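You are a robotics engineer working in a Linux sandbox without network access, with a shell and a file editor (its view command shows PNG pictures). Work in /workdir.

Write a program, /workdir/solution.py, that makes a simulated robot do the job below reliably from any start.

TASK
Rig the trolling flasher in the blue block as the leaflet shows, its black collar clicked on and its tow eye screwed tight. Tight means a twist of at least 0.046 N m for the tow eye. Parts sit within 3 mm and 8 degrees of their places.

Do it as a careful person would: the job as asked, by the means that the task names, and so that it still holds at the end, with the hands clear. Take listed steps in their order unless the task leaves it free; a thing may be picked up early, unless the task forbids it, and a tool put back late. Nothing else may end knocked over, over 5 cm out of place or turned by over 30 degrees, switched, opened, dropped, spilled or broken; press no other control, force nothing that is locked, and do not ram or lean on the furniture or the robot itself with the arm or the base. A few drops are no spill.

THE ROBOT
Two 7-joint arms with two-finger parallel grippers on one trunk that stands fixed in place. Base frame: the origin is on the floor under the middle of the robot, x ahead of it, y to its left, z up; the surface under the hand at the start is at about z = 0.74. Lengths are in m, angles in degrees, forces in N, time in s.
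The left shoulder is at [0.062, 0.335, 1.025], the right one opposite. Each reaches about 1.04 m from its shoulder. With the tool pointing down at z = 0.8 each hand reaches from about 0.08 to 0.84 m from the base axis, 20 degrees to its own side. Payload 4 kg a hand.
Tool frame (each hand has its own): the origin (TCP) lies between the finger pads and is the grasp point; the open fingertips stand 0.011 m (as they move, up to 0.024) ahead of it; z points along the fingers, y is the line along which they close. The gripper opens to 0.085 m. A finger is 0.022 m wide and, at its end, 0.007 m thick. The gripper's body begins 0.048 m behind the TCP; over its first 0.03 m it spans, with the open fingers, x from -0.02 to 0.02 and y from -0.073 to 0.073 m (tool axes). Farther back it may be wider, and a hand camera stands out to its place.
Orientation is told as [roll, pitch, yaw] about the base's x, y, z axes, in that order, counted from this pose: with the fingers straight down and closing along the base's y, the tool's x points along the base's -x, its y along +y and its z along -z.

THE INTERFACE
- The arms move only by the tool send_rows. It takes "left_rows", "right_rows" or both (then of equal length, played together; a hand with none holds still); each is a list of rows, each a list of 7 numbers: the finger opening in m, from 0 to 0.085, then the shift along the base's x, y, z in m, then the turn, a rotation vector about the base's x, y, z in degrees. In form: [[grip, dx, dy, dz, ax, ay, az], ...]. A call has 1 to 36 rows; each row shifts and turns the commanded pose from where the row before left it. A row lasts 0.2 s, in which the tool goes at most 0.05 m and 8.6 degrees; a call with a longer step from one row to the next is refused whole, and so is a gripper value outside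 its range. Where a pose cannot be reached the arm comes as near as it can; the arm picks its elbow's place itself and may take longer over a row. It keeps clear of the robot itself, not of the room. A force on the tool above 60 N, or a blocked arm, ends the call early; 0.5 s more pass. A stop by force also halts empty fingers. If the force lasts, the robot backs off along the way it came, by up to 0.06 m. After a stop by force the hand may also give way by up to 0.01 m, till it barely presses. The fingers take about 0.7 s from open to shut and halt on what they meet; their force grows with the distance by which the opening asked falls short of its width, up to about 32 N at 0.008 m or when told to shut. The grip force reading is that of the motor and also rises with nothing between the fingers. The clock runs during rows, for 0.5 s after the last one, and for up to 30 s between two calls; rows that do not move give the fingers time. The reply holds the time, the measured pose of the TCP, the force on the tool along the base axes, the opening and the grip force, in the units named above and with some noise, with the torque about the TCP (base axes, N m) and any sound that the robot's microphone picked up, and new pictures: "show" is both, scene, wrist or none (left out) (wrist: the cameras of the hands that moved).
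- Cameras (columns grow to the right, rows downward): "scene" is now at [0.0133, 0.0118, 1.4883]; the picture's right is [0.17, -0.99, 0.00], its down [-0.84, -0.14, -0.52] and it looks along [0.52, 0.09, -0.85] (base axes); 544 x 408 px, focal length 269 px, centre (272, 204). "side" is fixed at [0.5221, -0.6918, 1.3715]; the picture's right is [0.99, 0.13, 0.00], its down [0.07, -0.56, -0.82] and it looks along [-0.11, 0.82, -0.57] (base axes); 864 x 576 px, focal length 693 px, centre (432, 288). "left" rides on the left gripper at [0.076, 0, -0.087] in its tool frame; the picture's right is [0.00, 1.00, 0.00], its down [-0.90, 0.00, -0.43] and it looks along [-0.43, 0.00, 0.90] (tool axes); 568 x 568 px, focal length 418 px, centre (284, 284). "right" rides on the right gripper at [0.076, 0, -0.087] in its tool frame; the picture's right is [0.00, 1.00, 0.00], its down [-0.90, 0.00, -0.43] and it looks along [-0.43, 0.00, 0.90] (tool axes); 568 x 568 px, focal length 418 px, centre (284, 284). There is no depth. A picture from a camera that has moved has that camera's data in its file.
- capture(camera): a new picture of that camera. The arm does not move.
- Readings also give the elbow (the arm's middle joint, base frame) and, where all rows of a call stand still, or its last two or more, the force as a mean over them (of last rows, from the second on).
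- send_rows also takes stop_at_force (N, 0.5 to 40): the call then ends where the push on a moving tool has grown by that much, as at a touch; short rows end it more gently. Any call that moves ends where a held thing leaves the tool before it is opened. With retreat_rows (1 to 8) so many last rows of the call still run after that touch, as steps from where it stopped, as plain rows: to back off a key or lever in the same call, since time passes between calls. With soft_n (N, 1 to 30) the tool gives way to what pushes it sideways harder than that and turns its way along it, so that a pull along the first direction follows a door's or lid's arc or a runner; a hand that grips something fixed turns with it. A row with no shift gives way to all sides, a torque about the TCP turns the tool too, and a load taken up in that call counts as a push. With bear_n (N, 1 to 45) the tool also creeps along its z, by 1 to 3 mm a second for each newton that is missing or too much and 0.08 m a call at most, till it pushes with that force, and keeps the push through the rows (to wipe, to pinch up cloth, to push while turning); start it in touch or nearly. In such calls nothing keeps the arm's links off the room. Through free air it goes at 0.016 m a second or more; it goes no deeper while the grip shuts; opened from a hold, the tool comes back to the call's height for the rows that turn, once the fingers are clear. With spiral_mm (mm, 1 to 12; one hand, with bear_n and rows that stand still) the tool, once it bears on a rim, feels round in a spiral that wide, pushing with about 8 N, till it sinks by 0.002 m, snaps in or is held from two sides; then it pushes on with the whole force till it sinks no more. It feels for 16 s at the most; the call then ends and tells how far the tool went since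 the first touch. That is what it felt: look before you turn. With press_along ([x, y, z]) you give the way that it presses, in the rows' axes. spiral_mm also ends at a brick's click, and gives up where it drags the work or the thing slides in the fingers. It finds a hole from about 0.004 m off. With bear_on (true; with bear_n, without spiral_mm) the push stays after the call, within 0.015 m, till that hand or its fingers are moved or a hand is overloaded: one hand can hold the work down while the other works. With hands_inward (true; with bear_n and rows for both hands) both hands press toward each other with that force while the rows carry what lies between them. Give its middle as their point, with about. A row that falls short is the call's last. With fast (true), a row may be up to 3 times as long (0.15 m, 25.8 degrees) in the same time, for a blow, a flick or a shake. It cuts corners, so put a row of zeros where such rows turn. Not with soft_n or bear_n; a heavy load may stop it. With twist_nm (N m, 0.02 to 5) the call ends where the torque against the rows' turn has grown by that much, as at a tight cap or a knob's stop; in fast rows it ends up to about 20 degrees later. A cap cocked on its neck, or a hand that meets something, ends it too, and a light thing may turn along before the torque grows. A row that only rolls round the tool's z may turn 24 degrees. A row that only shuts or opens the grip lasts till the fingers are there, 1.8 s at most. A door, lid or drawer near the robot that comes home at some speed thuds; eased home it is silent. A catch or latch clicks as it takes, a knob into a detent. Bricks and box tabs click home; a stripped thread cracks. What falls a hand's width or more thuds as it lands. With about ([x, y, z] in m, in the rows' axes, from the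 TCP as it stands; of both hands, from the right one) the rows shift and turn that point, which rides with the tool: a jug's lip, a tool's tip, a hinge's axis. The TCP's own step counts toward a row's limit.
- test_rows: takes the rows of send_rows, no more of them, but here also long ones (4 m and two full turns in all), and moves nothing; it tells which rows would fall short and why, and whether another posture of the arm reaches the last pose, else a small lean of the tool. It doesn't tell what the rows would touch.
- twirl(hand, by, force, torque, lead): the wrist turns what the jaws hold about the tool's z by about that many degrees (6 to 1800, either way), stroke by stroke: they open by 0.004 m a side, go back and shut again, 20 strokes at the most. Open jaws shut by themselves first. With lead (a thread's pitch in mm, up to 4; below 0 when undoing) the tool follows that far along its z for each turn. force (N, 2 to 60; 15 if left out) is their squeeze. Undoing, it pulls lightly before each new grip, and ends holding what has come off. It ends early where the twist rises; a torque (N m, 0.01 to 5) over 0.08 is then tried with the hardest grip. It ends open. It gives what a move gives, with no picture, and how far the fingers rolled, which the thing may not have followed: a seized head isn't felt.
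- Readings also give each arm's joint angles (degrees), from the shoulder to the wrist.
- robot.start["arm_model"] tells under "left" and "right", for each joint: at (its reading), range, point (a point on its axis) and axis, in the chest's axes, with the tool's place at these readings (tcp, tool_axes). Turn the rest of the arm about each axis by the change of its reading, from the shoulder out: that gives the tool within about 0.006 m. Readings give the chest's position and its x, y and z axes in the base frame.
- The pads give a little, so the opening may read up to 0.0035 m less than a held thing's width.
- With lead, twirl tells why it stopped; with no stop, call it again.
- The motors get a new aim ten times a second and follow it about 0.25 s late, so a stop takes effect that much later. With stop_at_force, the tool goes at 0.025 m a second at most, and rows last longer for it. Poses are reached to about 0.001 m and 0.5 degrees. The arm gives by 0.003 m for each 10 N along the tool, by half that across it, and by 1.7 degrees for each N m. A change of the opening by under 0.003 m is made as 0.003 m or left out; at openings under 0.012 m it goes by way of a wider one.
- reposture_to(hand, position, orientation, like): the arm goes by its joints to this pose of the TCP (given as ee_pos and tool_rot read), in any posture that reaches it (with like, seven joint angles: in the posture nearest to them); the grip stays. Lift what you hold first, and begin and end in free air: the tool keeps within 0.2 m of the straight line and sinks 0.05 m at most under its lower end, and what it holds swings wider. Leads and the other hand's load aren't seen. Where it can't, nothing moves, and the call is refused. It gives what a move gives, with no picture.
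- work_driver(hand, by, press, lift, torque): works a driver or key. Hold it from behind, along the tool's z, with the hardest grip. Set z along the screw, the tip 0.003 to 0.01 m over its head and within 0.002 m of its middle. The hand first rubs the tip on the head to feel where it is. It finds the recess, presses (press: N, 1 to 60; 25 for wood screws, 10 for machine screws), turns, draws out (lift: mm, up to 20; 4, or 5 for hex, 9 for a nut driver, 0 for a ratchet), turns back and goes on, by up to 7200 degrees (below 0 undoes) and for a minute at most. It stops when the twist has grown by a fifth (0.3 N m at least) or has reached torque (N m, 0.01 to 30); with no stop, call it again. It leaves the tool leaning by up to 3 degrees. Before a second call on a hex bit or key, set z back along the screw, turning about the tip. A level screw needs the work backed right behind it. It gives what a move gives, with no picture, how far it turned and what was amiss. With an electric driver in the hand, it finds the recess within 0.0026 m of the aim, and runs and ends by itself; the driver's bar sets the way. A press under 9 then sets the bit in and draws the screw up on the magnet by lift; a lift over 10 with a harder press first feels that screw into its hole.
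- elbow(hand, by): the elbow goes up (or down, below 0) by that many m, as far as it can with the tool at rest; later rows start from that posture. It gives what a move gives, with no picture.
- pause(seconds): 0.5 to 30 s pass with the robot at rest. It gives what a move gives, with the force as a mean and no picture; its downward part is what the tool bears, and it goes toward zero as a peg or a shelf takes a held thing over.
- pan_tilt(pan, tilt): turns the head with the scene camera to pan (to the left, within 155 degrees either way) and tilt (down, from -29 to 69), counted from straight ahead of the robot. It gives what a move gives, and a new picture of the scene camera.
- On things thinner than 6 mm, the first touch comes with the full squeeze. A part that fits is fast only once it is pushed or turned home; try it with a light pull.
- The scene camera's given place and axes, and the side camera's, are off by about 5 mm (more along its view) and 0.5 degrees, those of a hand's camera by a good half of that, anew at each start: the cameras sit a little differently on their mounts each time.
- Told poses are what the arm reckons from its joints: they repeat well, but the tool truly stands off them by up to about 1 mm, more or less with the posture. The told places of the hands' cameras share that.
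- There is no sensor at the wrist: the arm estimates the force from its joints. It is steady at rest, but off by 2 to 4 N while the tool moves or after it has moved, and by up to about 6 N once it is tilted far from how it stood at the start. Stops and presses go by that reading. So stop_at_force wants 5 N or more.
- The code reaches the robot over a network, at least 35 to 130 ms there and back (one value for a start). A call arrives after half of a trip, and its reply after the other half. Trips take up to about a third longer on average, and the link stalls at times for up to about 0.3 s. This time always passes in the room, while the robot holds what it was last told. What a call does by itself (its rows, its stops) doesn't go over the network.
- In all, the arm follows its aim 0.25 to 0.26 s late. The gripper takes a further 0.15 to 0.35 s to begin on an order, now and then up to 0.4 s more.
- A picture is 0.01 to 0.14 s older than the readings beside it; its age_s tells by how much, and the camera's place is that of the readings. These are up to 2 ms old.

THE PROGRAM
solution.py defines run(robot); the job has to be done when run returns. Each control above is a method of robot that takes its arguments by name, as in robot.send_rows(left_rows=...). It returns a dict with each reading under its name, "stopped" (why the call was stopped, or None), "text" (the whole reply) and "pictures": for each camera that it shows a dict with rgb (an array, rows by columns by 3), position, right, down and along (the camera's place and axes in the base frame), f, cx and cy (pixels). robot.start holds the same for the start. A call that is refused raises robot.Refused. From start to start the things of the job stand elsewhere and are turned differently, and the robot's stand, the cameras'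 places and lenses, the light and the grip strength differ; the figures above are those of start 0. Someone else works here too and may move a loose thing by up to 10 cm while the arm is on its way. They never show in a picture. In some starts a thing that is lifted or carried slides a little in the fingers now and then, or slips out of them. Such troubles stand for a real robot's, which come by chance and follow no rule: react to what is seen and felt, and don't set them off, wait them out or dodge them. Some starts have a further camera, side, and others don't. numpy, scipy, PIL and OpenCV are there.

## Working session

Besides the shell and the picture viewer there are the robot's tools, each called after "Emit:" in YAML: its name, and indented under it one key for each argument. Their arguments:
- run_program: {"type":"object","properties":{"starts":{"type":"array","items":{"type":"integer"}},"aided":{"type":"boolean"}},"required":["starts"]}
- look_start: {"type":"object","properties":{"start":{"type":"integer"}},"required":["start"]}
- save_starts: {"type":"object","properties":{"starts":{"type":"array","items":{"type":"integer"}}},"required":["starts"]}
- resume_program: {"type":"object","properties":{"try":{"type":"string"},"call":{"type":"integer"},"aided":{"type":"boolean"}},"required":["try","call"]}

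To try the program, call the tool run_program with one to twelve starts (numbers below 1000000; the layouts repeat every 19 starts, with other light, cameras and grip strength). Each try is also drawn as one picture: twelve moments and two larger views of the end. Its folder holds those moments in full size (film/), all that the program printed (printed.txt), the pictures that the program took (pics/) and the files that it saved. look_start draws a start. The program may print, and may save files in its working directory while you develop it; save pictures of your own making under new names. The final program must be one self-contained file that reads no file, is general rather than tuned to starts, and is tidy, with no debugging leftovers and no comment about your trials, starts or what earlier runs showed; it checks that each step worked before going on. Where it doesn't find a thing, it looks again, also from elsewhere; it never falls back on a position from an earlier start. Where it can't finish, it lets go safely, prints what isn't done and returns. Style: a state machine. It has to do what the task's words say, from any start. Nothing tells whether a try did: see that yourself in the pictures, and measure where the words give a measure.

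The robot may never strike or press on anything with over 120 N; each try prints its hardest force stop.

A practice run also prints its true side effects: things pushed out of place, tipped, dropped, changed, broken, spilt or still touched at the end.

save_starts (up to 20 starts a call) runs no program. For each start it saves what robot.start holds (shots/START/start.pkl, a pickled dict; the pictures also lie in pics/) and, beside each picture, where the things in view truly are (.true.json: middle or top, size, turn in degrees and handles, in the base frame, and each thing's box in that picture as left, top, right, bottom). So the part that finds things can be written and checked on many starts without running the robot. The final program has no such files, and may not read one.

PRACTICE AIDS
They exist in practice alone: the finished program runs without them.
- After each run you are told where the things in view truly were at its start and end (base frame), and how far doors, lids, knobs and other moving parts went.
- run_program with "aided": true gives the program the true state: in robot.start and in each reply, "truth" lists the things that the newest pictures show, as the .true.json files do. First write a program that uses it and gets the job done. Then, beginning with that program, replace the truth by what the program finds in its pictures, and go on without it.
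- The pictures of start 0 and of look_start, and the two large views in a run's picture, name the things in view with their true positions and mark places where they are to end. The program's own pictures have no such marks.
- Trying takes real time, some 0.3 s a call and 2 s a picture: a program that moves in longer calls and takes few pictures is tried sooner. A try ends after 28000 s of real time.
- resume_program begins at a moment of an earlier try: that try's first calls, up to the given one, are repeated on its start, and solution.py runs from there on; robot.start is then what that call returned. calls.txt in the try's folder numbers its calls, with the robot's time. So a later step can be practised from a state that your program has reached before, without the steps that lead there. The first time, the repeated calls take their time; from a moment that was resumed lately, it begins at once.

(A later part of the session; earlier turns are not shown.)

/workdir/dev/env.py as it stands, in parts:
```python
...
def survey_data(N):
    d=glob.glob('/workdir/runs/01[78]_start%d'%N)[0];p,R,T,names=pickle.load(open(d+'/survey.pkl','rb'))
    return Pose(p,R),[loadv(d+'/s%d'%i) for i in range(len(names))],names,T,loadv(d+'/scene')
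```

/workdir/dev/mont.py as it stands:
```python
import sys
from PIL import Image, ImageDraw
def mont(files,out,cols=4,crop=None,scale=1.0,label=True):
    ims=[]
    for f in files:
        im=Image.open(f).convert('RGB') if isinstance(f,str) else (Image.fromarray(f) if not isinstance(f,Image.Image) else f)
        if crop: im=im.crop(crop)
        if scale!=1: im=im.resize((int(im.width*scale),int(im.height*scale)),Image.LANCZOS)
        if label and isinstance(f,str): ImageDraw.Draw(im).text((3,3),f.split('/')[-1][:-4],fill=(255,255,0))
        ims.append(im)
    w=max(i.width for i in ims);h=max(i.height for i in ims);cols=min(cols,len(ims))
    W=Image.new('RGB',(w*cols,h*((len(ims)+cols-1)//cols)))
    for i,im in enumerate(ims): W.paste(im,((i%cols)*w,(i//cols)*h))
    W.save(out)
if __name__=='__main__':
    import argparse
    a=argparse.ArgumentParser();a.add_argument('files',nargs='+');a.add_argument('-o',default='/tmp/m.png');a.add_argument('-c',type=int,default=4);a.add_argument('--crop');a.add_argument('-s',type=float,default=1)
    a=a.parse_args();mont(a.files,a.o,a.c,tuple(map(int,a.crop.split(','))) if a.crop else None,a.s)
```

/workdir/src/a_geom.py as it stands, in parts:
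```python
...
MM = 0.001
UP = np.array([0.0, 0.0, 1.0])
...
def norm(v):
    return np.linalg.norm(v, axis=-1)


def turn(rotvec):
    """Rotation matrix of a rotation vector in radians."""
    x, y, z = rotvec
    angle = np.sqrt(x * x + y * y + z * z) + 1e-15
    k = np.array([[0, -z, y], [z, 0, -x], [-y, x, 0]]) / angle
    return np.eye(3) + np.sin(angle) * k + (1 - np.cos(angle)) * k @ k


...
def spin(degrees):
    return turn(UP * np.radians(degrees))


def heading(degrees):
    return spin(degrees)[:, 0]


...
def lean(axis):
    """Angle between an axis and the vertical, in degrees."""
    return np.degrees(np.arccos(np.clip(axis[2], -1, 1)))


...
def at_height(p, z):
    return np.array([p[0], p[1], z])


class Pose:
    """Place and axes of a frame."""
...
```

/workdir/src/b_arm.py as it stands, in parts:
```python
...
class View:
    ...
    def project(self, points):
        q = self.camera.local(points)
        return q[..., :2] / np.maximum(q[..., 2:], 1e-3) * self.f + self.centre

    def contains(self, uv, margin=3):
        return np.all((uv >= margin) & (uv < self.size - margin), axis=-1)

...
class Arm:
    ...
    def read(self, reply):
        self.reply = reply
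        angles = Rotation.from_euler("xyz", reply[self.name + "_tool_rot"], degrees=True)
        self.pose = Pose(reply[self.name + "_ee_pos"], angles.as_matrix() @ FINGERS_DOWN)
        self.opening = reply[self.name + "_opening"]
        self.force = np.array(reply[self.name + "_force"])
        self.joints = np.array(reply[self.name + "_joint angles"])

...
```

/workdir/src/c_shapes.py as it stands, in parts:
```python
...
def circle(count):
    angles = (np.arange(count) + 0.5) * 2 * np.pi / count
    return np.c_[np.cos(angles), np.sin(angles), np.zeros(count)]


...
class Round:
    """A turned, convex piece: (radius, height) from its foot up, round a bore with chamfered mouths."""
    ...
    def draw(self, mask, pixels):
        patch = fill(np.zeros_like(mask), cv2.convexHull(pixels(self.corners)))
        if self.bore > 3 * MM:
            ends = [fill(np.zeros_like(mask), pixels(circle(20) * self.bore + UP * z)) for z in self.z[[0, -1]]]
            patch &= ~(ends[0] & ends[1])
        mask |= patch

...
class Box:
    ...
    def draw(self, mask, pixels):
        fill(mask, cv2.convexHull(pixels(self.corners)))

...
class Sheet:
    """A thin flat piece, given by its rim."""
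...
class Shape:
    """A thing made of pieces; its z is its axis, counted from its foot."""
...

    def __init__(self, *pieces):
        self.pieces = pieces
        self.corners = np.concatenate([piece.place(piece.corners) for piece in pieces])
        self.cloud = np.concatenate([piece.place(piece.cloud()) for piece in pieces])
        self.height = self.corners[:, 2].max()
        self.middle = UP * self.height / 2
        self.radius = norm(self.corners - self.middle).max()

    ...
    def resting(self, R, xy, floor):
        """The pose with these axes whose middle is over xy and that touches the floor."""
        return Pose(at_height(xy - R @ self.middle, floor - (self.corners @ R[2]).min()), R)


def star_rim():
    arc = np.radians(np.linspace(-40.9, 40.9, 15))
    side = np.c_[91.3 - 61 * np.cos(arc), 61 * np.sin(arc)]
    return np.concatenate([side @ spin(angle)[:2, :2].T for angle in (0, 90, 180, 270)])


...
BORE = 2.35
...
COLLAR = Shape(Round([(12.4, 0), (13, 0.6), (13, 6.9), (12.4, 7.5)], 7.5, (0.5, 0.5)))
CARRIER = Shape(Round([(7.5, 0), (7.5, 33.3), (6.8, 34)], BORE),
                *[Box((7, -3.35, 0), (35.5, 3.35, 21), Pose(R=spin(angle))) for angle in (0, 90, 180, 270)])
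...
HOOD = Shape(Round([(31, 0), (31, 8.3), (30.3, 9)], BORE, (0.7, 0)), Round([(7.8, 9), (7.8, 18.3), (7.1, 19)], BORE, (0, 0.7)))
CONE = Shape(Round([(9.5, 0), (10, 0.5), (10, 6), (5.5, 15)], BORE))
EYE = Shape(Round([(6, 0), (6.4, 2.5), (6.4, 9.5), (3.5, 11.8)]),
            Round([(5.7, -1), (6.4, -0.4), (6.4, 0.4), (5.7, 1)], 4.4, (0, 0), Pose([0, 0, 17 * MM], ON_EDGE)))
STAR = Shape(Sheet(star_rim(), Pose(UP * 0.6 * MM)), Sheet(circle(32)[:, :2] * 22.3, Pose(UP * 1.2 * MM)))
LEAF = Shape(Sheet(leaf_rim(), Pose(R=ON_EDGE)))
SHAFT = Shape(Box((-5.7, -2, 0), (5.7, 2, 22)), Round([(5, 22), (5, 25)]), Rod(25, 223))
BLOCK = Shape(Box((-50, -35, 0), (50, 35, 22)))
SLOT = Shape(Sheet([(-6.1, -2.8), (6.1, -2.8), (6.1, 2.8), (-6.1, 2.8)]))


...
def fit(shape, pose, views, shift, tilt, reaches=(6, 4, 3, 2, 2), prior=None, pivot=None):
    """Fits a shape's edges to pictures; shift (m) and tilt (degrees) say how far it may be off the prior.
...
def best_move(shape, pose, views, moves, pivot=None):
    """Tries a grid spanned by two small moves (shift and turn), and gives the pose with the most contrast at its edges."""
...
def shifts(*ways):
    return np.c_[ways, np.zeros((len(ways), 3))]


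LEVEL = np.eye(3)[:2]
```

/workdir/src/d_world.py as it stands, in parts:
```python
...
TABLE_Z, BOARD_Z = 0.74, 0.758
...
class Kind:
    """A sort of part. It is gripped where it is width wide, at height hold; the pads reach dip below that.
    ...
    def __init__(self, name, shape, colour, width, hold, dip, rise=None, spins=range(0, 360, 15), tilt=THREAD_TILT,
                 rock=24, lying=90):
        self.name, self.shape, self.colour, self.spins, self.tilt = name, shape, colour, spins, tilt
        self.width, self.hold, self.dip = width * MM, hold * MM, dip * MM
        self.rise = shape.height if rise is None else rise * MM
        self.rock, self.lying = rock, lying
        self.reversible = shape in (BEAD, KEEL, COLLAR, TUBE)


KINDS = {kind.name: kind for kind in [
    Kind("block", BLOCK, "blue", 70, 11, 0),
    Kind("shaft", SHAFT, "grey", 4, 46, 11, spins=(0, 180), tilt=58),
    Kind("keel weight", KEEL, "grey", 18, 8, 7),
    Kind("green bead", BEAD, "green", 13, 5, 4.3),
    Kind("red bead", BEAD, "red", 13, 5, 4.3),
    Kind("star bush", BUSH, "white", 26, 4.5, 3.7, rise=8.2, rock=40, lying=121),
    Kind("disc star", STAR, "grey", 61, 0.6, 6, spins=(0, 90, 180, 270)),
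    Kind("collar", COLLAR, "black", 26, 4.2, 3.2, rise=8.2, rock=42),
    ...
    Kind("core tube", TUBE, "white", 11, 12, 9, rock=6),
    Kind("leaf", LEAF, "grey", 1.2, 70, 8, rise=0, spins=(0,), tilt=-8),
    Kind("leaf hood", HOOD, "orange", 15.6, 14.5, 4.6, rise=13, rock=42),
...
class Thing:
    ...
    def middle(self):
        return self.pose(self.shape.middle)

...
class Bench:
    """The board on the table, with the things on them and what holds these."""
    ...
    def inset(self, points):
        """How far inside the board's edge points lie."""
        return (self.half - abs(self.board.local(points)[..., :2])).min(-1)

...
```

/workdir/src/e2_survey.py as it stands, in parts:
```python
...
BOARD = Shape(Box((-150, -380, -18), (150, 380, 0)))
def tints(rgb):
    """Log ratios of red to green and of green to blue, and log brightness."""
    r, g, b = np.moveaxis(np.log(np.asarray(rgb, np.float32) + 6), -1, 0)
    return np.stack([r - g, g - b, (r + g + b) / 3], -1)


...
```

View /tmp/m.png

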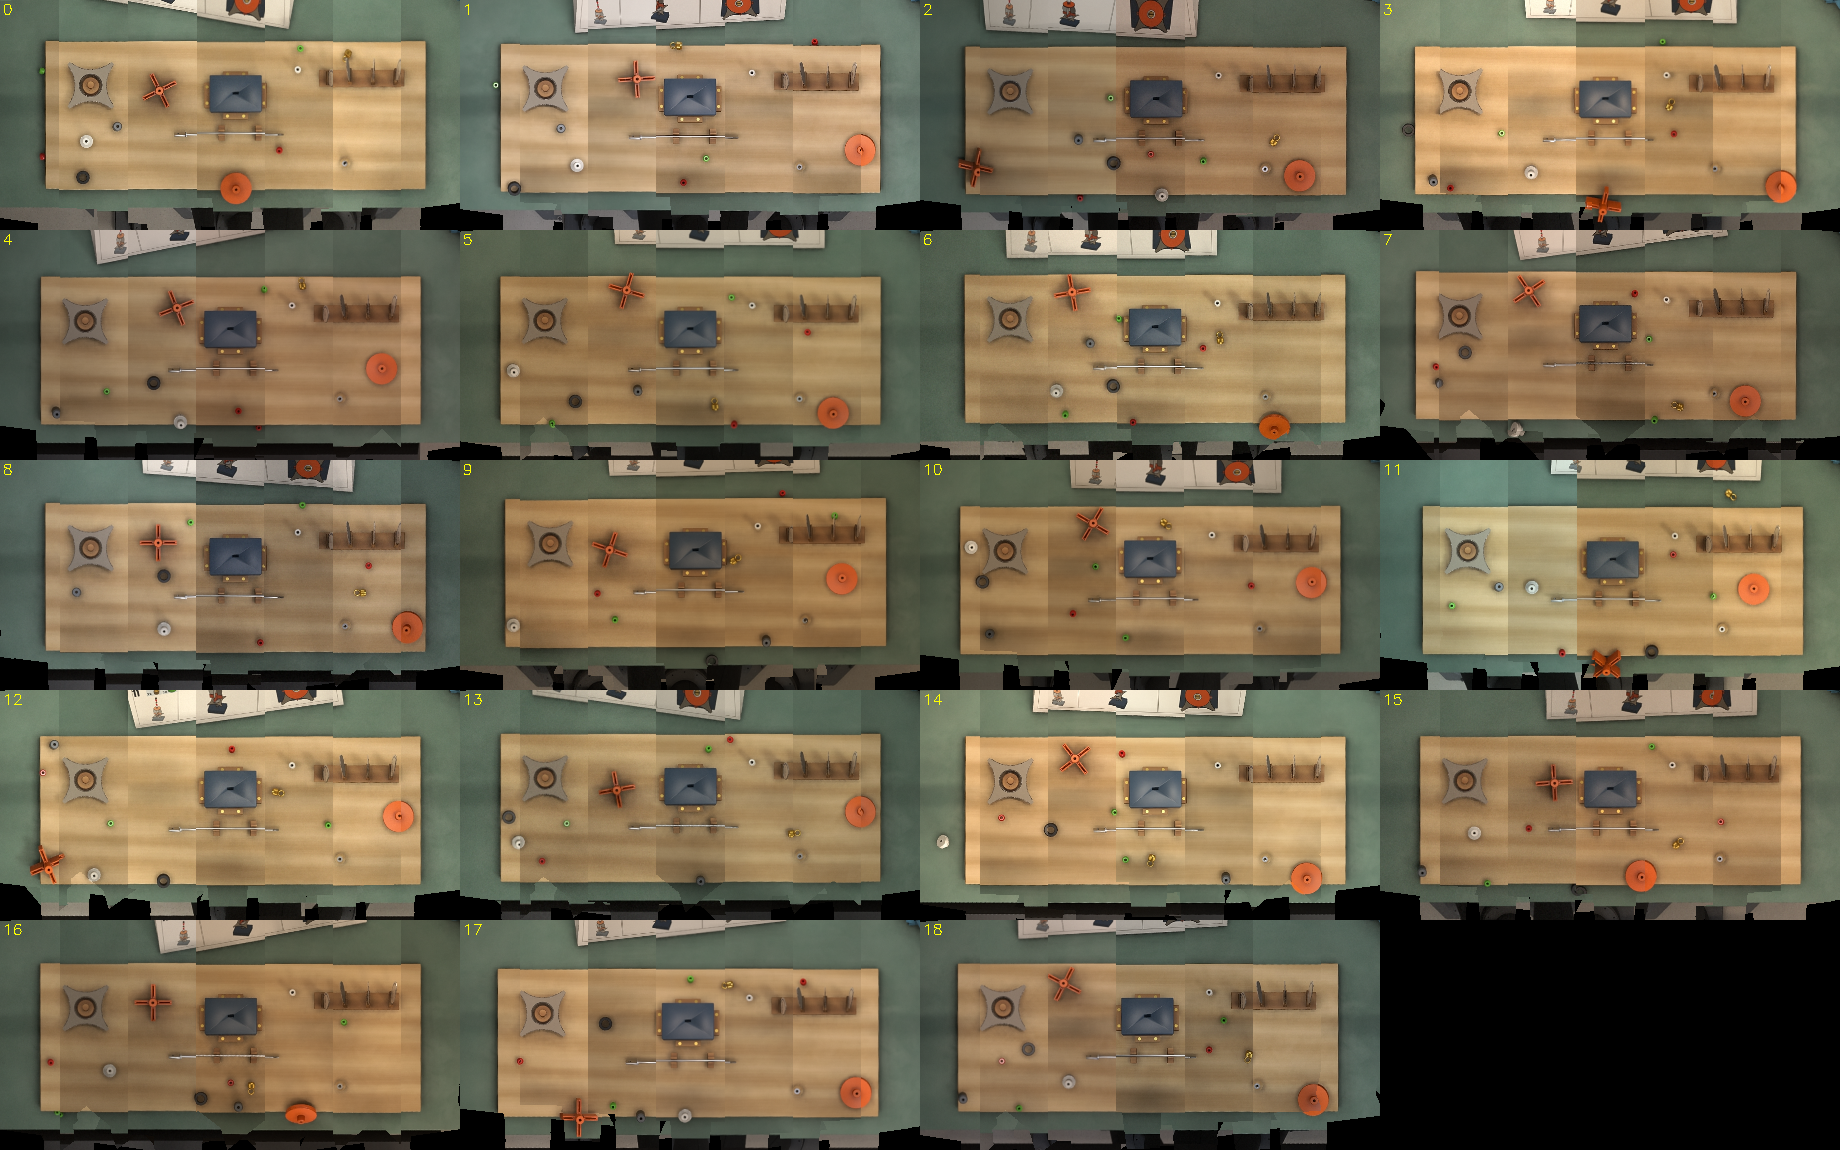

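```bash
cd /workdir && cat >> dev/env.py <<'E'
NAMES={'green rig bead':'green bead','red rig bead':'red bead','rotor leaf':'leaf','flasher shaft':'shaft','star collar':'collar'}
def true_things(T):
    out=[];seen=[]
    for t in T:
        k=KINDS[NAMES.get(t['name'],t['name'])];R=spin(t['yaw'])
        if any(n==k.name and norm(np.array(c)-t['centre'])<.005 for n,c in seen): continue
        seen.append((k.name,t['centre']))
        if k.name=='shaft': R=np.array([[0,0,1],[-1,0,0],[0,-1,0.]]).T
        th=Thing(k,Pose(np.array(t['centre'])-R@k.shape.middle,R));th.tilt=t['tilt'];out.append(th)
    S=[t for t in out if t.kind.name=='shaft'][0].middle.copy();S[2]=BOARD_Z
    th=Thing(KINDS['block'],Pose(S+[0.076,-0.014,0],spin(90)));th.tilt=0
    return out+[th],S
E
cat > /tmp/t.py <<'E'
exec(open('/workdir/dev/env.py').read())
D={}
for N in range(19):
    B,V,names,T,sc=survey_data(N);TT,S=true_things(T)
    P,sh=fit(BOARD,best_move(BOARD,B,V,shifts(*LEVEL*.02)),V,[.01,.01,.0005],[.1,.1,2])
    print(N,np.round((P.p-S)*1000,1),round(P.yaw,2),round(sh,2),sorted(set(t['name'] for t in T)-set(NAMES)-set(KINDS)),[t['name'] for t in T if t['name'] in('star collar','tow eye')])
    for v in V:
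        t=tints(cv2.GaussianBlur(v.rgb,(0,0),.7));m=BOARD.draw(v,P);ok=v.covered==0
        wood=np.median(t[(m>0)&ok],0);t=t-wood;al=np.zeros_like(m)
        for th in TT:
            k=th.shape.draw(v,th.pose);al|=k
            if th.tilt>5 and th.kind.name!='shaft': continue
            k=cv2.erode(k,np.ones((3,3),np.uint8)) if th.kind.name!='shaft' else k
            D.setdefault(th.kind.name,[]).append(t[(k>0)&ok][::1 if k.sum()<500 else 5])
        al=cv2.dilate(al,np.ones((7,7),np.uint8))
        D.setdefault('wood',[]).append(t[(cv2.erode(m,np.ones((5,5),np.uint8))>0)&ok&(al==0)][::100])
        D.setdefault('table',[]).append(t[(cv2.dilate(m,np.ones((31,31),np.uint8))>0)&(cv2.dilate(m,np.ones((5,5),np.uint8))==0)&ok&(al==0)][::20])
pickle.dump(D,open('/tmp/col.pkl','wb'))
ims=[]
for k,d in D.items():
    d=np.concatenate(d);print('%-13s'%k,len(d),*[np.round(np.percentile(d[:,i],[5,25,50,75,95]),2) for i in range(3)])
E
python3 /tmp/t.py
```

```text
0 [ 34.9 -14.1  -0.4] -0.05 0.66 [] ['star collar']
1 [ 33.6 -13.3  -0.7] -0.19 0.58 [] []
2 [ 33.9 -14.6  -0.5] -0.05 0.79 [] []
3 [ 34.2 -14.   -0.6] -0.01 0.84 [] []
4 [ 33.9 -13.9  -0.3] 0.01 0.72 [] []
5 [ 34.2 -13.8  -0.4] -0.08 0.69 [] []
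6 [ 32.5 -13.6  -0.4] -0.01 0.68 [] []
7 [ 34.1 -13.4  -0.7] -0.05 0.72 [] []
8 [ 34.7 -14.2  -0.7] -0.14 0.64 [] []
9 [ 35.2 -14.6  -0.1] 0.23 0.8 [] []
10 [ 34.5 -13.8  -0.5] 0.06 0.7 [] []
11 [ 33.6 -13.9  -0.6] -0.17 0.63 [] []
12 [ 34.1 -13.9  -0.6] -0.08 0.62 [] ['star collar']
13 [ 34.4 -14.6  -0.5] -0.02 0.66 [] []
14 [ 33.8 -14.1  -0.7] -0.05 0.74 [] []
15 [ 34.5 -13.9  -0.5] -0.04 0.78 [] []
16 [ 34.8 -14.3  -0.7] -0.14 0.67 [] []
17 [ 34.6 -14.2  -0.4] 0.02 0.77 [] []
18 [ 34.8 -14.1  -0.5] -0.04 0.65 [] []
keel weight   18039 [-0.2  -0.18 -0.15 -0.06  0.02] [-0.33 -0.31 -0.27 -0.14  0.02] [-1.06 -0.76 -0.52 -0.34 -0.12]
star bush     13639 [-0.15 -0.14 -0.13 -0.11 -0.04] [-0.26 -0.24 -0.23 -0.21 -0.1 ] [-0.43 -0.04  0.15  0.26  0.39]
disc star     69681 [-0.1  -0.09 -0.08 -0.04  0.14] [-0.2  -0.19 -0.17 -0.14  0.07] [-0.89 -0.26 -0.14 -0.09  0.07]
leaf carrier  26111 [0.37 0.5  0.59 0.67 0.89] [0.08 0.28 0.47 0.66 1.02] [-1.4  -1.08 -0.82 -0.48 -0.19]
core tube     30040 [-0.15 -0.11 -0.07 -0.05 -0.02] [-0.26 -0.21 -0.16 -0.11 -0.07] [-0.35 -0.13 -0.01  0.14  0.43]
leaf          56524 [-0.09 -0.06 -0.05 -0.02  0.03] [-0.21 -0.17 -0.14 -0.12 -0.04] [-0.85 -0.63 -0.48 -0.2  -0.02]
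leaf hood     27539 [0.34 0.43 0.49 0.54 0.62] [-0.02  0.09  0.19  0.31  0.56] [-0.68 -0.35 -0.24 -0.13  0.01]
red bead      17757 [0.27 0.71 0.96 1.12 1.4 ] [-0.25 -0.16 -0.08  0.02  0.15] [-1.53 -1.03 -0.78 -0.57 -0.17]
nose cone     20289 [-0.17 -0.08  0.    0.03  0.05] [-0.32 -0.19 -0.01  0.04  0.08] [-0.58 -0.24 -0.15 -0.06  0.15]
green bead    18400 [-0.86 -0.67 -0.61 -0.51 -0.28] [0.19 0.5  0.63 0.75 1.08] [-1.31 -0.69 -0.47 -0.28 -0.06]
shaft         30777 [-0.16 -0.12 -0.06 -0.01  0.06] [-0.3  -0.24 -0.16 -0.06  0.01] [-0.64 -0.34 -0.18  0.03  0.37]
collar        1477 [-0.17 -0.15 -0.12 -0.06  0.03] [-0.3  -0.28 -0.26 -0.16  0.03] [-1.51 -1.15 -1.   -0.83 -0.61]
block         156492 [-0.35 -0.31 -0.28 -0.24 -0.02] [-0.48 -0.45 -0.43 -0.4  -0.12] [-1.1  -0.6  -0.48 -0.34 -0.19]
wood          141088 [-0.03 -0.01  0.    0.02  0.04] [-0.04 -0.01  0.    0.02  0.05] [-0.25 -0.05  0.02  0.09  0.18]
table         81831 [-0.35 -0.33 -0.32 -0.3  -0.28] [-0.21 -0.19 -0.18 -0.17 -0.15] [-0.65 -0.49 -0.4  -0.34 -0.26]
```

```bash
cd /workdir && cat > /tmp/t.py <<'E'
exec(open('/workdir/dev/env.py').read())
ims=[]
def crop(v,p,h=24,s=3):
    c=v.project(p);M=np.array([[s,0,(h-c[0])*s],[0,s,(h-c[1])*s]]);return cv2.warpAffine(v.rgb,M,(2*h*s,2*h*s),flags=cv2.INTER_CUBIC)
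def best(V,p,n):
    W=[v for v in V if v.contains(v.project(p),20) and v.covered[tuple(np.round(v.project(p)).astype(int)[::-1])]==0]
    W=sorted(W,key=lambda v:norm(v.camera.p-p))[:n]
    return [crop(v,p) for v in W]+[np.zeros((144,144,3),np.uint8)]*(n-len(W))
for N in (0,2,4,9,11,14):
    B,V,names,T,sc=survey_data(N);TT,S=true_things(T)
    for k in ('nose cone','keel weight','star bush','core tube'):
        ims+=best(V,[t for t in TT if t.kind.name==k][0].middle,3)
def at(N,u,v,z):
    B,V,names,T,sc=survey_data(N);u-=460*(N%4);v-=230*(N//4)
    return best(V,B([.24-.002*v,.46-.002*u,z]),3)
for a in ((9,711,661,-.01),(15,1580,890,-.01),(3,1408,129,-.01),(1,514,187,0),(16,396,990,0),(11,1730,495,-.01),(1,676,45,0),(9,735,559,0)): ims+=at(*a)
mont(ims,'/tmp/m.png',12)
E
python3 /tmp/t.py
```

```text
(no output)
```

View /tmp/m.png

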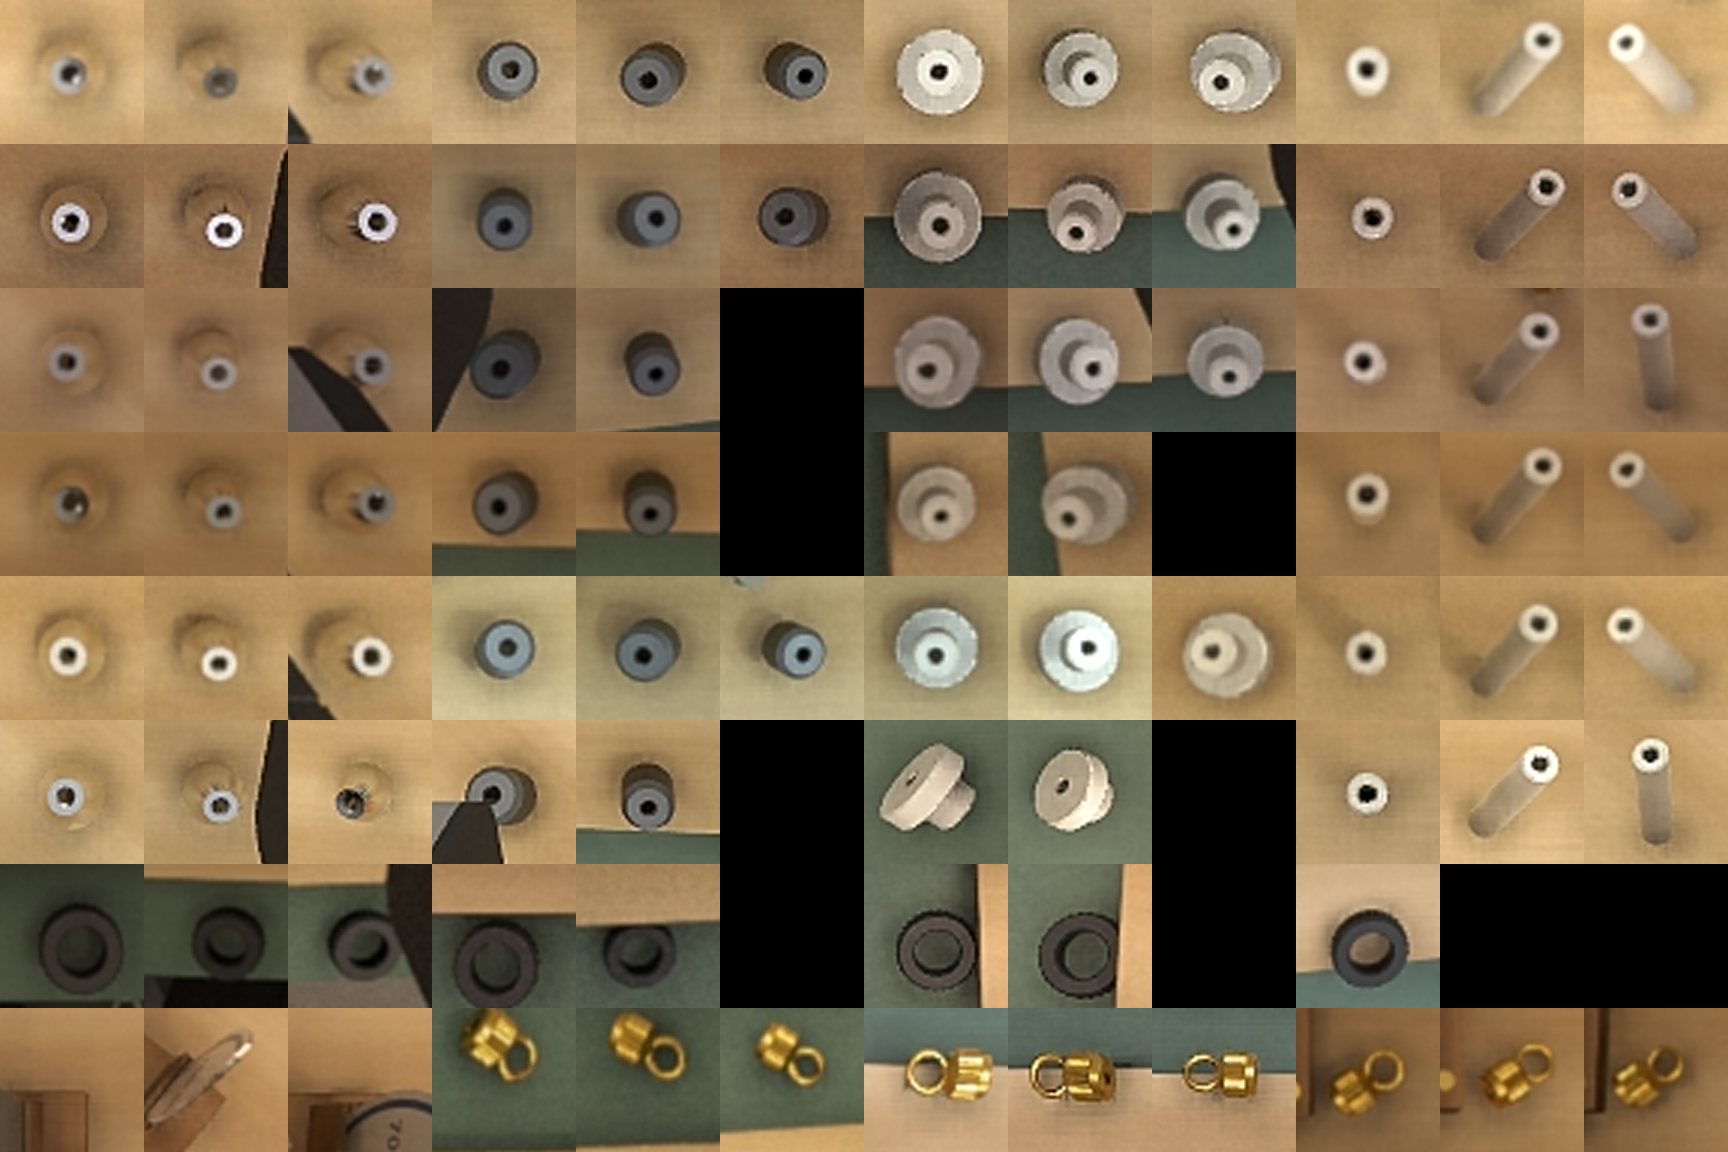

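```bash
cd /workdir && cat >> src/e2_survey.py <<'E'


HUES = {"wood": (0.0, 0.0, 0.035, 0.04), "brown": (0.15, 0.05, 0.07, 0.08), "table": (-0.32, -0.18, 0.04, 0.04),
        "grey": (-0.12, -0.22, 0.055, 0.07), "blue": (-0.29, -0.43, 0.045, 0.05), "orange": (0.53, 0.3, 0.11, 0.25),
        "red": (1.0, -0.08, 0.25, 0.12), "green": (-0.62, 0.6, 0.17, 0.22), "brass": (0.03, 0.55, 0.09, 0.22)}


def colour_maps(view, board):
    """How likely each pixel has each colour. Hues are means and spreads of the tints, counted from the board's."""
    tint = tints(cv2.GaussianBlur(view.rgb, (0, 0), 0.6))
    on_board = (BOARD.draw(view, board) > 0) & (view.covered == 0)
    a, b, light = np.moveaxis(tint - np.median(tint[on_board] if on_board.any() else tint[0], axis=0), -1, 0)
    odds = {name: (1 + (((a - a0) / da) ** 2 + ((b - b0) / db) ** 2) / 8) ** -5 / np.sqrt(da * db)
            for name, (a0, b0, da, db) in HUES.items()}
    total = sum(odds.values())
    maps = {name: (each / total).astype(np.float32) for name, each in odds.items()}
    maps["white"] = maps["grey"] * np.clip((light + 0.7) / 0.3, 0, 1)
    maps["black"] = maps["grey"] * np.clip((-0.3 - light) / 0.3, 0, 1)
    maps["foreign"] = 1 - maps["wood"] - maps["brown"] - maps["table"]
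    return maps


def probes(shape, R):
    """Points of a shape that has these axes, and points just outside its plan; from the floor under its middle."""
    pose = shape.resting(R, np.zeros(3), 0.0)
    face = shape.face if shape.face and lean(R[:, 2]) < 20 else shape
    cloud = pose(face.cloud)
    size = int(shape.radius / MM) + 8
    plan = np.zeros((2 * size, 2 * size), np.uint8)
    for piece in face.pieces:
        piece.draw(plan, lambda points: ((pose @ piece.place)(points)[:, 1::-1] / MM + size).astype(np.float32))
    gap = cv2.distanceTransform(1 - plan, cv2.DIST_L2, 5)
    around = (np.argwhere(abs(gap - 3) < 0.5) - size) * MM
    around = around[::len(around) // 60 + 1]
    nearest = norm(around[:, None] - cloud[:, :2]).argmin(1)
    depth = cv2.distanceTransform(plan, cv2.DIST_L2, 5)
    depth = depth[tuple(np.round(cloud[:, :2] / MM + size).astype(int).T)]
    inner = cloud[depth >= min(2, depth.max() / 2)]
    inner = inner[np.random.default_rng(0).permutation(len(inner))[:80]]
    return inner, np.c_[around, cloud[nearest, 2]], cloud


class Search:
    """Looks for things in some pictures, over a patch of the bench that is cut into cells."""

    LAYER, LAYERS = 4 * MM, 27

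    def __init__(self, bench, views, middle, half, cell):
        self.bench, self.views, self.cell = bench, [copy.copy(view) for view in views], cell
        self.maps = [colour_maps(view, bench.board) for view in views]
        self.corner, self.counts = middle[:2] - half, (2 * np.broadcast_to(half, 2) / cell).astype(int)
        self.spots = np.c_[self.corner + cell * np.argwhere(np.ones(self.counts)), np.zeros(self.counts.prod())]
        self.floor = np.where(bench.inset(self.spots) > 2 * MM, BOARD_Z, TABLE_Z).reshape(self.counts)

    def explain(self, shape, pose):
        """Takes a known thing's pixels out of the search."""
        for view in self.views:
            view.covered = view.covered | cv2.dilate(shape.draw(view, pose), np.ones((5, 5), np.uint8))

    def volume(self, colour):
        """For each cell at each height, how much the pictures agree that it has a colour."""
        sums = np.zeros((self.LAYERS, *self.counts, 2), np.float32)
        for view, maps in zip(self.views, self.maps):
            seen = np.dstack([maps[colour], np.ones_like(maps[colour])]) * (view.covered == 0)[..., None]
            lens = np.array([[view.f, 0, view.centre[0]], [0, view.f, view.centre[1]], [0, 0, 1]]) @ view.camera.R.T
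            for k in range(self.LAYERS):
                origin = at_height(self.corner, TABLE_Z + k * self.LAYER) - view.camera.p
                sums[k] += cv2.warpPerspective(seen, lens @ np.c_[[0, self.cell, 0], [self.cell, 0, 0], origin],
                                               self.counts[::-1].tolist(), flags=cv2.WARP_INVERSE_MAP | cv2.INTER_LINEAR)
        return sums[..., 0] / (sums[..., 1] + 0.15)

    def cells(self, spots, points):
        index = np.round((spots[:, None, :2] + points[:, :2] - self.corner) / self.cell).astype(int)
        return np.clip(index[..., 0], 0, self.counts[0] - 1), np.clip(index[..., 1], 0, self.counts[1] - 1)

    def read(self, volume, spots, heights, points):
        layer = np.round((heights[:, None] + points[:, 2] - TABLE_Z) / self.LAYER).astype(int)
        return volume[(np.clip(layer, 0, self.LAYERS - 1), *self.cells(spots, points))]

    def guesses(self, kind):
        """For each way that a part may lie, its best place by colour: merit, the way's likelihood and pose."""
        shape, inside, outside = kind.shape, self.volume(kind.colour), self.volume("foreign") ** 2
        reach = int(shape.radius / self.cell) | 1
        near = cv2.dilate(cv2.blur(inside[:int(shape.height / self.LAYER) + 7].max(0), (3, 3)), np.ones((reach, reach))) > 0.45
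        found = []
        for R, odds, downhill in postures_of(kind, self.bench.board):
            spots, floor = self.spots[near.ravel()], self.floor[near]
            if downhill is not None:
                keep = (self.bench.inset(spots + downhill * shape.radius) < 0) & (self.bench.inset(spots - downhill * shape.radius) > 0)
                spots, floor = spots[keep], floor[keep] * 0 + TABLE_Z
            if not len(spots):
                continue
            inner, around, cloud = probes(shape, R)
            rough = self.read(inside, spots, floor, inner[:10]).mean(1) - self.read(outside, spots, floor, around[::10]).mean(1) / 2
            spots = spots[np.argsort(-rough)[:600]]
            low = cloud[cloud[:, 2] < BOARD_Z - TABLE_Z]
            low = low[::len(low) // 150 + 1] if len(low) else cloud[:1] * 0
            floor = (self.floor[self.cells(spots, low)] - low[:, 2]).max(1) + kind.perch
            merit = self.read(inside, spots, floor, inner).mean(1) * (1 - self.read(outside, spots, floor, around).mean(1))
            best = merit.argmax()
            found.append((merit[best], odds, shape.resting(R, spots[best], floor[best])))
        return sorted(found, key=lambda guess: -guess[0] * guess[1])

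    def find(self, kind):
        """The most likely part of a kind, and how well it fits the pictures."""
        guesses, best = self.guesses(kind), (None, 0.0)
        upright = [guess for guess in guesses[4:] if guess[1] == 1][:1]
        for merit, odds, pose in guesses[:4] + upright:
            if merit > 0.7 * guesses[0][0]:
                tilt = [0.5, 0.5, 5] if odds == 1 else 6
                pose, share = fit(kind.shape, pose, self.views, [0.002, 0.002, 0.001], tilt, reaches=(4, 3, 2, 2))
                if odds * np.sqrt(merit * share) > best[1]:
                    best = Thing(kind, pose), odds * np.sqrt(merit * share)
        return best


def postures_of(kind, board):
    """The ways a part may lie: its axes, how likely that is, and the way it leans off the board's edge if it does."""
    shape = kind.shape
    if shape is SHAFT:
        return [(spin(board.yaw + yaw) @ turn([0, np.pi / 2, 0]), 1, None) for yaw in range(0, 360, 90)]
    yaws = {STAR: range(0, 90, 6), CARRIER: range(0, 90, 9), EYE: range(0, 180, 45), BLOCK: (0, 90), LEAF: (0, 90),
            LEAFLET: range(-30, 31, 2)}.get(shape, (0,))
    upright = [spin(board.yaw + yaw) for yaw in yaws]
    ways = [(R, 1, None) for R in upright]
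    if shape not in (STAR, BLOCK, LEAF, LEAFLET):
        fallen = turn([0, np.radians(kind.lying), 0])
        ways += [(spin(yaw) @ fallen, 0.95, None) for yaw in range(0, 180 if kind.reversible else 360, 15)]
    if shape in (CARRIER, HOOD, COLLAR):
        for side, angle, R in itertools.product(range(0, 360, 90), (15, 25, 35), upright):
            downhill = heading(board.yaw + side)
            ways.append((turn(np.cross(UP, downhill) * np.radians(angle)) @ R, 0.95, downhill))
    return ways
E
python3 - <<'E'
s=open('/workdir/src/c_shapes.py').read()
s=s.replace('''    def __init__(self, *pieces):
        self.pieces = pieces
''','''    def __init__(self, *pieces, face=None):
        self.pieces, self.face = pieces, face
''')
s=s.replace('''CONE = Shape(Round([(9.5, 0), (10, 0.5), (10, 6), (5.5, 15)], BORE))''','''CONE = Shape(Round([(9.5, 0), (10, 0.5), (10, 6), (5.5, 15)], BORE), face=Shape(Round([(5.5, 13), (5.5, 15)], BORE)))''')
s=s.replace('''STAR = Shape(Sheet(star_rim(), Pose(UP * 0.6 * MM)), Sheet(circle(32)[:, :2] * 22.3, Pose(UP * 1.2 * MM)))''','''STAR = Shape(Sheet(star_rim(), Pose(UP * 0.6 * MM)), Sheet(circle(32)[:, :2] * 22.3, Pose(UP * 1.2 * MM)))''')
s=s.replace('''SLOT = Shape(Sheet([(-6.1, -2.8), (6.1, -2.8), (6.1, 2.8), (-6.1, 2.8)]))
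''','''EASEL = Pose(R=turn([0, np.radians(-68), 0]))
LEAFLET = Shape(Sheet([(0, -210), (60, -210), (60, 210), (0, 210)], EASEL))
''')
open('/workdir/src/c_shapes.py','w').write(s)
s=open('/workdir/src/d_world.py').read()
s=s.replace("rock=24, lying=90):","rock=24, lying=90, perch=0):").replace("self.rock, self.lying = rock, lying","self.rock, self.lying, self.perch = rock, lying, perch * MM")
s=s.replace('''spins=(0, 180), tilt=58),''','''spins=(0, 180), tilt=58, perch=8.3),''')
s=s.replace('''spins=(0, 90, 180, 270)),''','''spins=(0, 90, 180, 270), perch=20.4),''')
s=s.replace('''spins=(0,), tilt=-8),''','''spins=(0,), tilt=-8, perch=6),''')
s=s.replace('''    Kind("block", BLOCK''','''    Kind("leaflet", LEAFLET, "grey", 0, 0, 0),
    Kind("block", BLOCK''')
open('/workdir/src/d_world.py','w').write(s)
E
cat > dev/tsurvey.py <<'E'
exec(open('/workdir/dev/env.py').read())
import time
for N in map(int,sys.argv[1:]):
    t0=time.time()
    B,V,names,T,sc=survey_data(N);TT,S=true_things(T)
    P,sh=fit(BOARD,best_move(BOARD,B,V,shifts(*LEVEL*.02)),V,[.01,.01,.0001],[.01,.01,2])
    b=Bench(P,[.15,.38]);s=Search(b,V,P([.05,0,0]),np.array([.28,.48]),.002);out=[]
    for k in ['leaflet','block','leaf hood','leaf carrier','red bead','red bead','green bead','green bead','disc star','shaft','leaf','leaf','leaf','leaf','tow eye','star bush','collar','keel weight','core tube','nose cone']:
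        t1=time.time();th,q=s.find(KINDS[k])
        if th is None: print(k,'none');continue
        s.explain(th.shape,th.pose)
        tr=[t for t in TT if t.kind.name==k];e=''
        if tr: t=min(tr,key=lambda t:norm(t.middle-th.middle));e='%s tilt %d'%(np.round((th.middle-t.middle)/MM,1),t.tilt)
        print('%-13s q %.2f'%(k,q),np.round(th.middle,3),'lean %.0f yaw %.0f'%(lean(th.pose.axis),th.pose.yaw),e,'%.1fs'%(time.time()-t1))
    print(N,time.time()-t0)
E
python3 dev/tsurvey.py 0 3
```

```text
leaflet       q 0.61 [0.718 0.254 0.769] lean 1 yaw -10  2.7s
block         q 0.69 [0.525 0.061 0.769] lean 1 yaw 90 [-0.7  1.1 -0.1] tilt 0 0.5s
leaf hood     q 0.81 [0.34  0.059 0.769] lean 0 yaw 3 [ 0.2 -0.4  2.3] tilt 0 0.9s
leaf carrier  q 0.71 [0.536 0.213 0.775] lean 0 yaw 26 [-0.1 -0.4  0.4] tilt 0 1.5s
red bead      q 0.67 [ 0.416 -0.028  0.764] lean 0 yaw -0 [-0.2  0.1  0.7] tilt 0 0.6s
red bead      q 0.54 [0.397 0.444 0.746] lean 89 yaw 1 [-0.4 -2.2  0.1] tilt 90 0.6s
green bead    q 0.79 [ 0.619 -0.07   0.764] lean 0 yaw -0 [-0.1  0.2  0.7] tilt 0 0.6s
green bead    q 0.75 [0.575 0.445 0.746] lean 90 yaw -104 [-0.1 -0.7  0.4] tilt 90 0.6s
disc star     q 0.45 [ 0.263 -0.16   0.761] lean 0 yaw 80 [-277.2 -510.   -18.5] tilt 0 1.3s
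shaft         q 0.63 [0.449 0.082 0.772] lean 90 yaw 24 [-0.9  8.5  0.4] tilt 90 0.9s
leaf          q 0.43 [0.56  0.34  0.803] lean 0 yaw 89 [ -1.  465.1  -1.3] tilt 1 0.6s
leaf          q 0.39 [0.563 0.327 0.803] lean 0 yaw 91 [  1.9 452.5  -1.5] tilt 1 0.6s
leaf          q 0.40 [0.568 0.33  0.803] lean 0 yaw 87 [  6.5 454.9  -1.3] tilt 1 0.6s
leaf          q 0.40 [0.51  0.33  0.802] lean 0 yaw 88 [-50.6 455.5  -1.8] tilt 1 0.6s
tow eye       q 0.70 [ 0.602 -0.166  0.765] lean 86 yaw 157  0.7s
star bush     q 0.82 [0.433 0.358 0.767] lean 0 yaw -1 [-0.3 -1.2 -0.5] tilt 0 1.0s
collar        q 0.71 [0.361 0.365 0.762] lean 0 yaw -0 [ 0.1 -1.   0. ] tilt 0 0.7s
keel weight   q 0.81 [0.462 0.297 0.767] lean 0 yaw -0 [-0.  -1.   0.7] tilt 0 0.8s
core tube     q 0.72 [ 0.575 -0.065  0.784] lean 0 yaw -0 [-0.3  0.1  1. ] tilt 0 0.9s
nose cone     q 0.51 [ 0.279 -0.119  0.748] lean 115 yaw 120 [-110.9   41.4  -18. ] tilt 0 1.0s
0 18.19205617904663
leaflet       q 0.47 [ 0.69  -0.052  0.768] lean 1 yaw -0  2.8s
block         q 0.70 [ 0.525 -0.09   0.77 ] lean 0 yaw 90 [-1.4 -0.1  0.8] tilt 0 0.5s
leaf hood     q 0.65 [ 0.353 -0.443  0.772] lean 14 yaw -1 [-0.7 -1.7  5.2] tilt 0 0.9s
leaf carrier  q 0.65 [ 0.315 -0.085  0.769] lean 22 yaw 80 [ 0.5 -0.4 -0.2] tilt 21 1.6s
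red bead      q 0.85 [0.35  0.22  0.763] lean 0 yaw 0 [-1.2  0.2 -0.4] tilt 0 0.6s
red bead      q 0.74 [ 0.458 -0.227  0.763] lean 0 yaw -0 [-0.7  0.1  0.2] tilt 0 0.7s
green bead    q 0.80 [0.459 0.118 0.763] lean 0 yaw 0 [-0.7  0.2 -0.1] tilt 0 0.6s
green bead    q 0.74 [ 0.646 -0.203  0.745] lean 97 yaw -13 [-0.2  0.   0.5] tilt 0 0.7s
disc star     q 0.49 [0.759 0.055 0.761] lean 0 yaw 14 [ 218.7 -144.8  -18.5] tilt 0 1.4s
shaft         q 0.55 [ 0.449 -0.099  0.772] lean 90 yaw 80 [ -1.3 -23.3   0.2] tilt 90 0.9s
leaf          q 0.44 [0.281 0.273 0.785] lean 0 yaw 1 [-280.4  547.8  -19.3] tilt 1 0.6s
leaf          q 0.41 [0.274 0.267 0.785] lean 0 yaw -1 [-287.   542.1  -19.2] tilt 1 0.5s
leaf          q 0.41 [0.56  0.187 0.803] lean 0 yaw 93 [ -1.1 462.3  -1. ] tilt 1 0.5s
leaf          q 0.47 [0.57  0.183 0.803] lean 0 yaw 89 [  8.6 457.7  -1.2] tilt 1 0.5s
tow eye       q 0.67 [ 0.517 -0.22   0.764] lean 91 yaw 74  0.7s
star bush     q 0.82 [0.381 0.058 0.767] lean 0 yaw -2 [-0.7  0.1 -0. ] tilt 0 1.1s
collar        q 0.68 [0.461 0.304 0.744] lean 0 yaw -0  0.8s
keel weight   q 0.74 [0.367 0.255 0.767] lean 88 yaw 18 [-0.7  0.5  0.8] tilt 0 0.8s
core tube     q 0.65 [ 0.574 -0.215  0.783] lean 0 yaw -2 [-0.7 -0.4  0.5] tilt 0 0.9s
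nose cone     q 0.52 [ 0.701 -0.346  0.748] lean 118 yaw 120 [311.3 -36.  -18.4] tilt 0 1.1s
3 18.540181398391724
```

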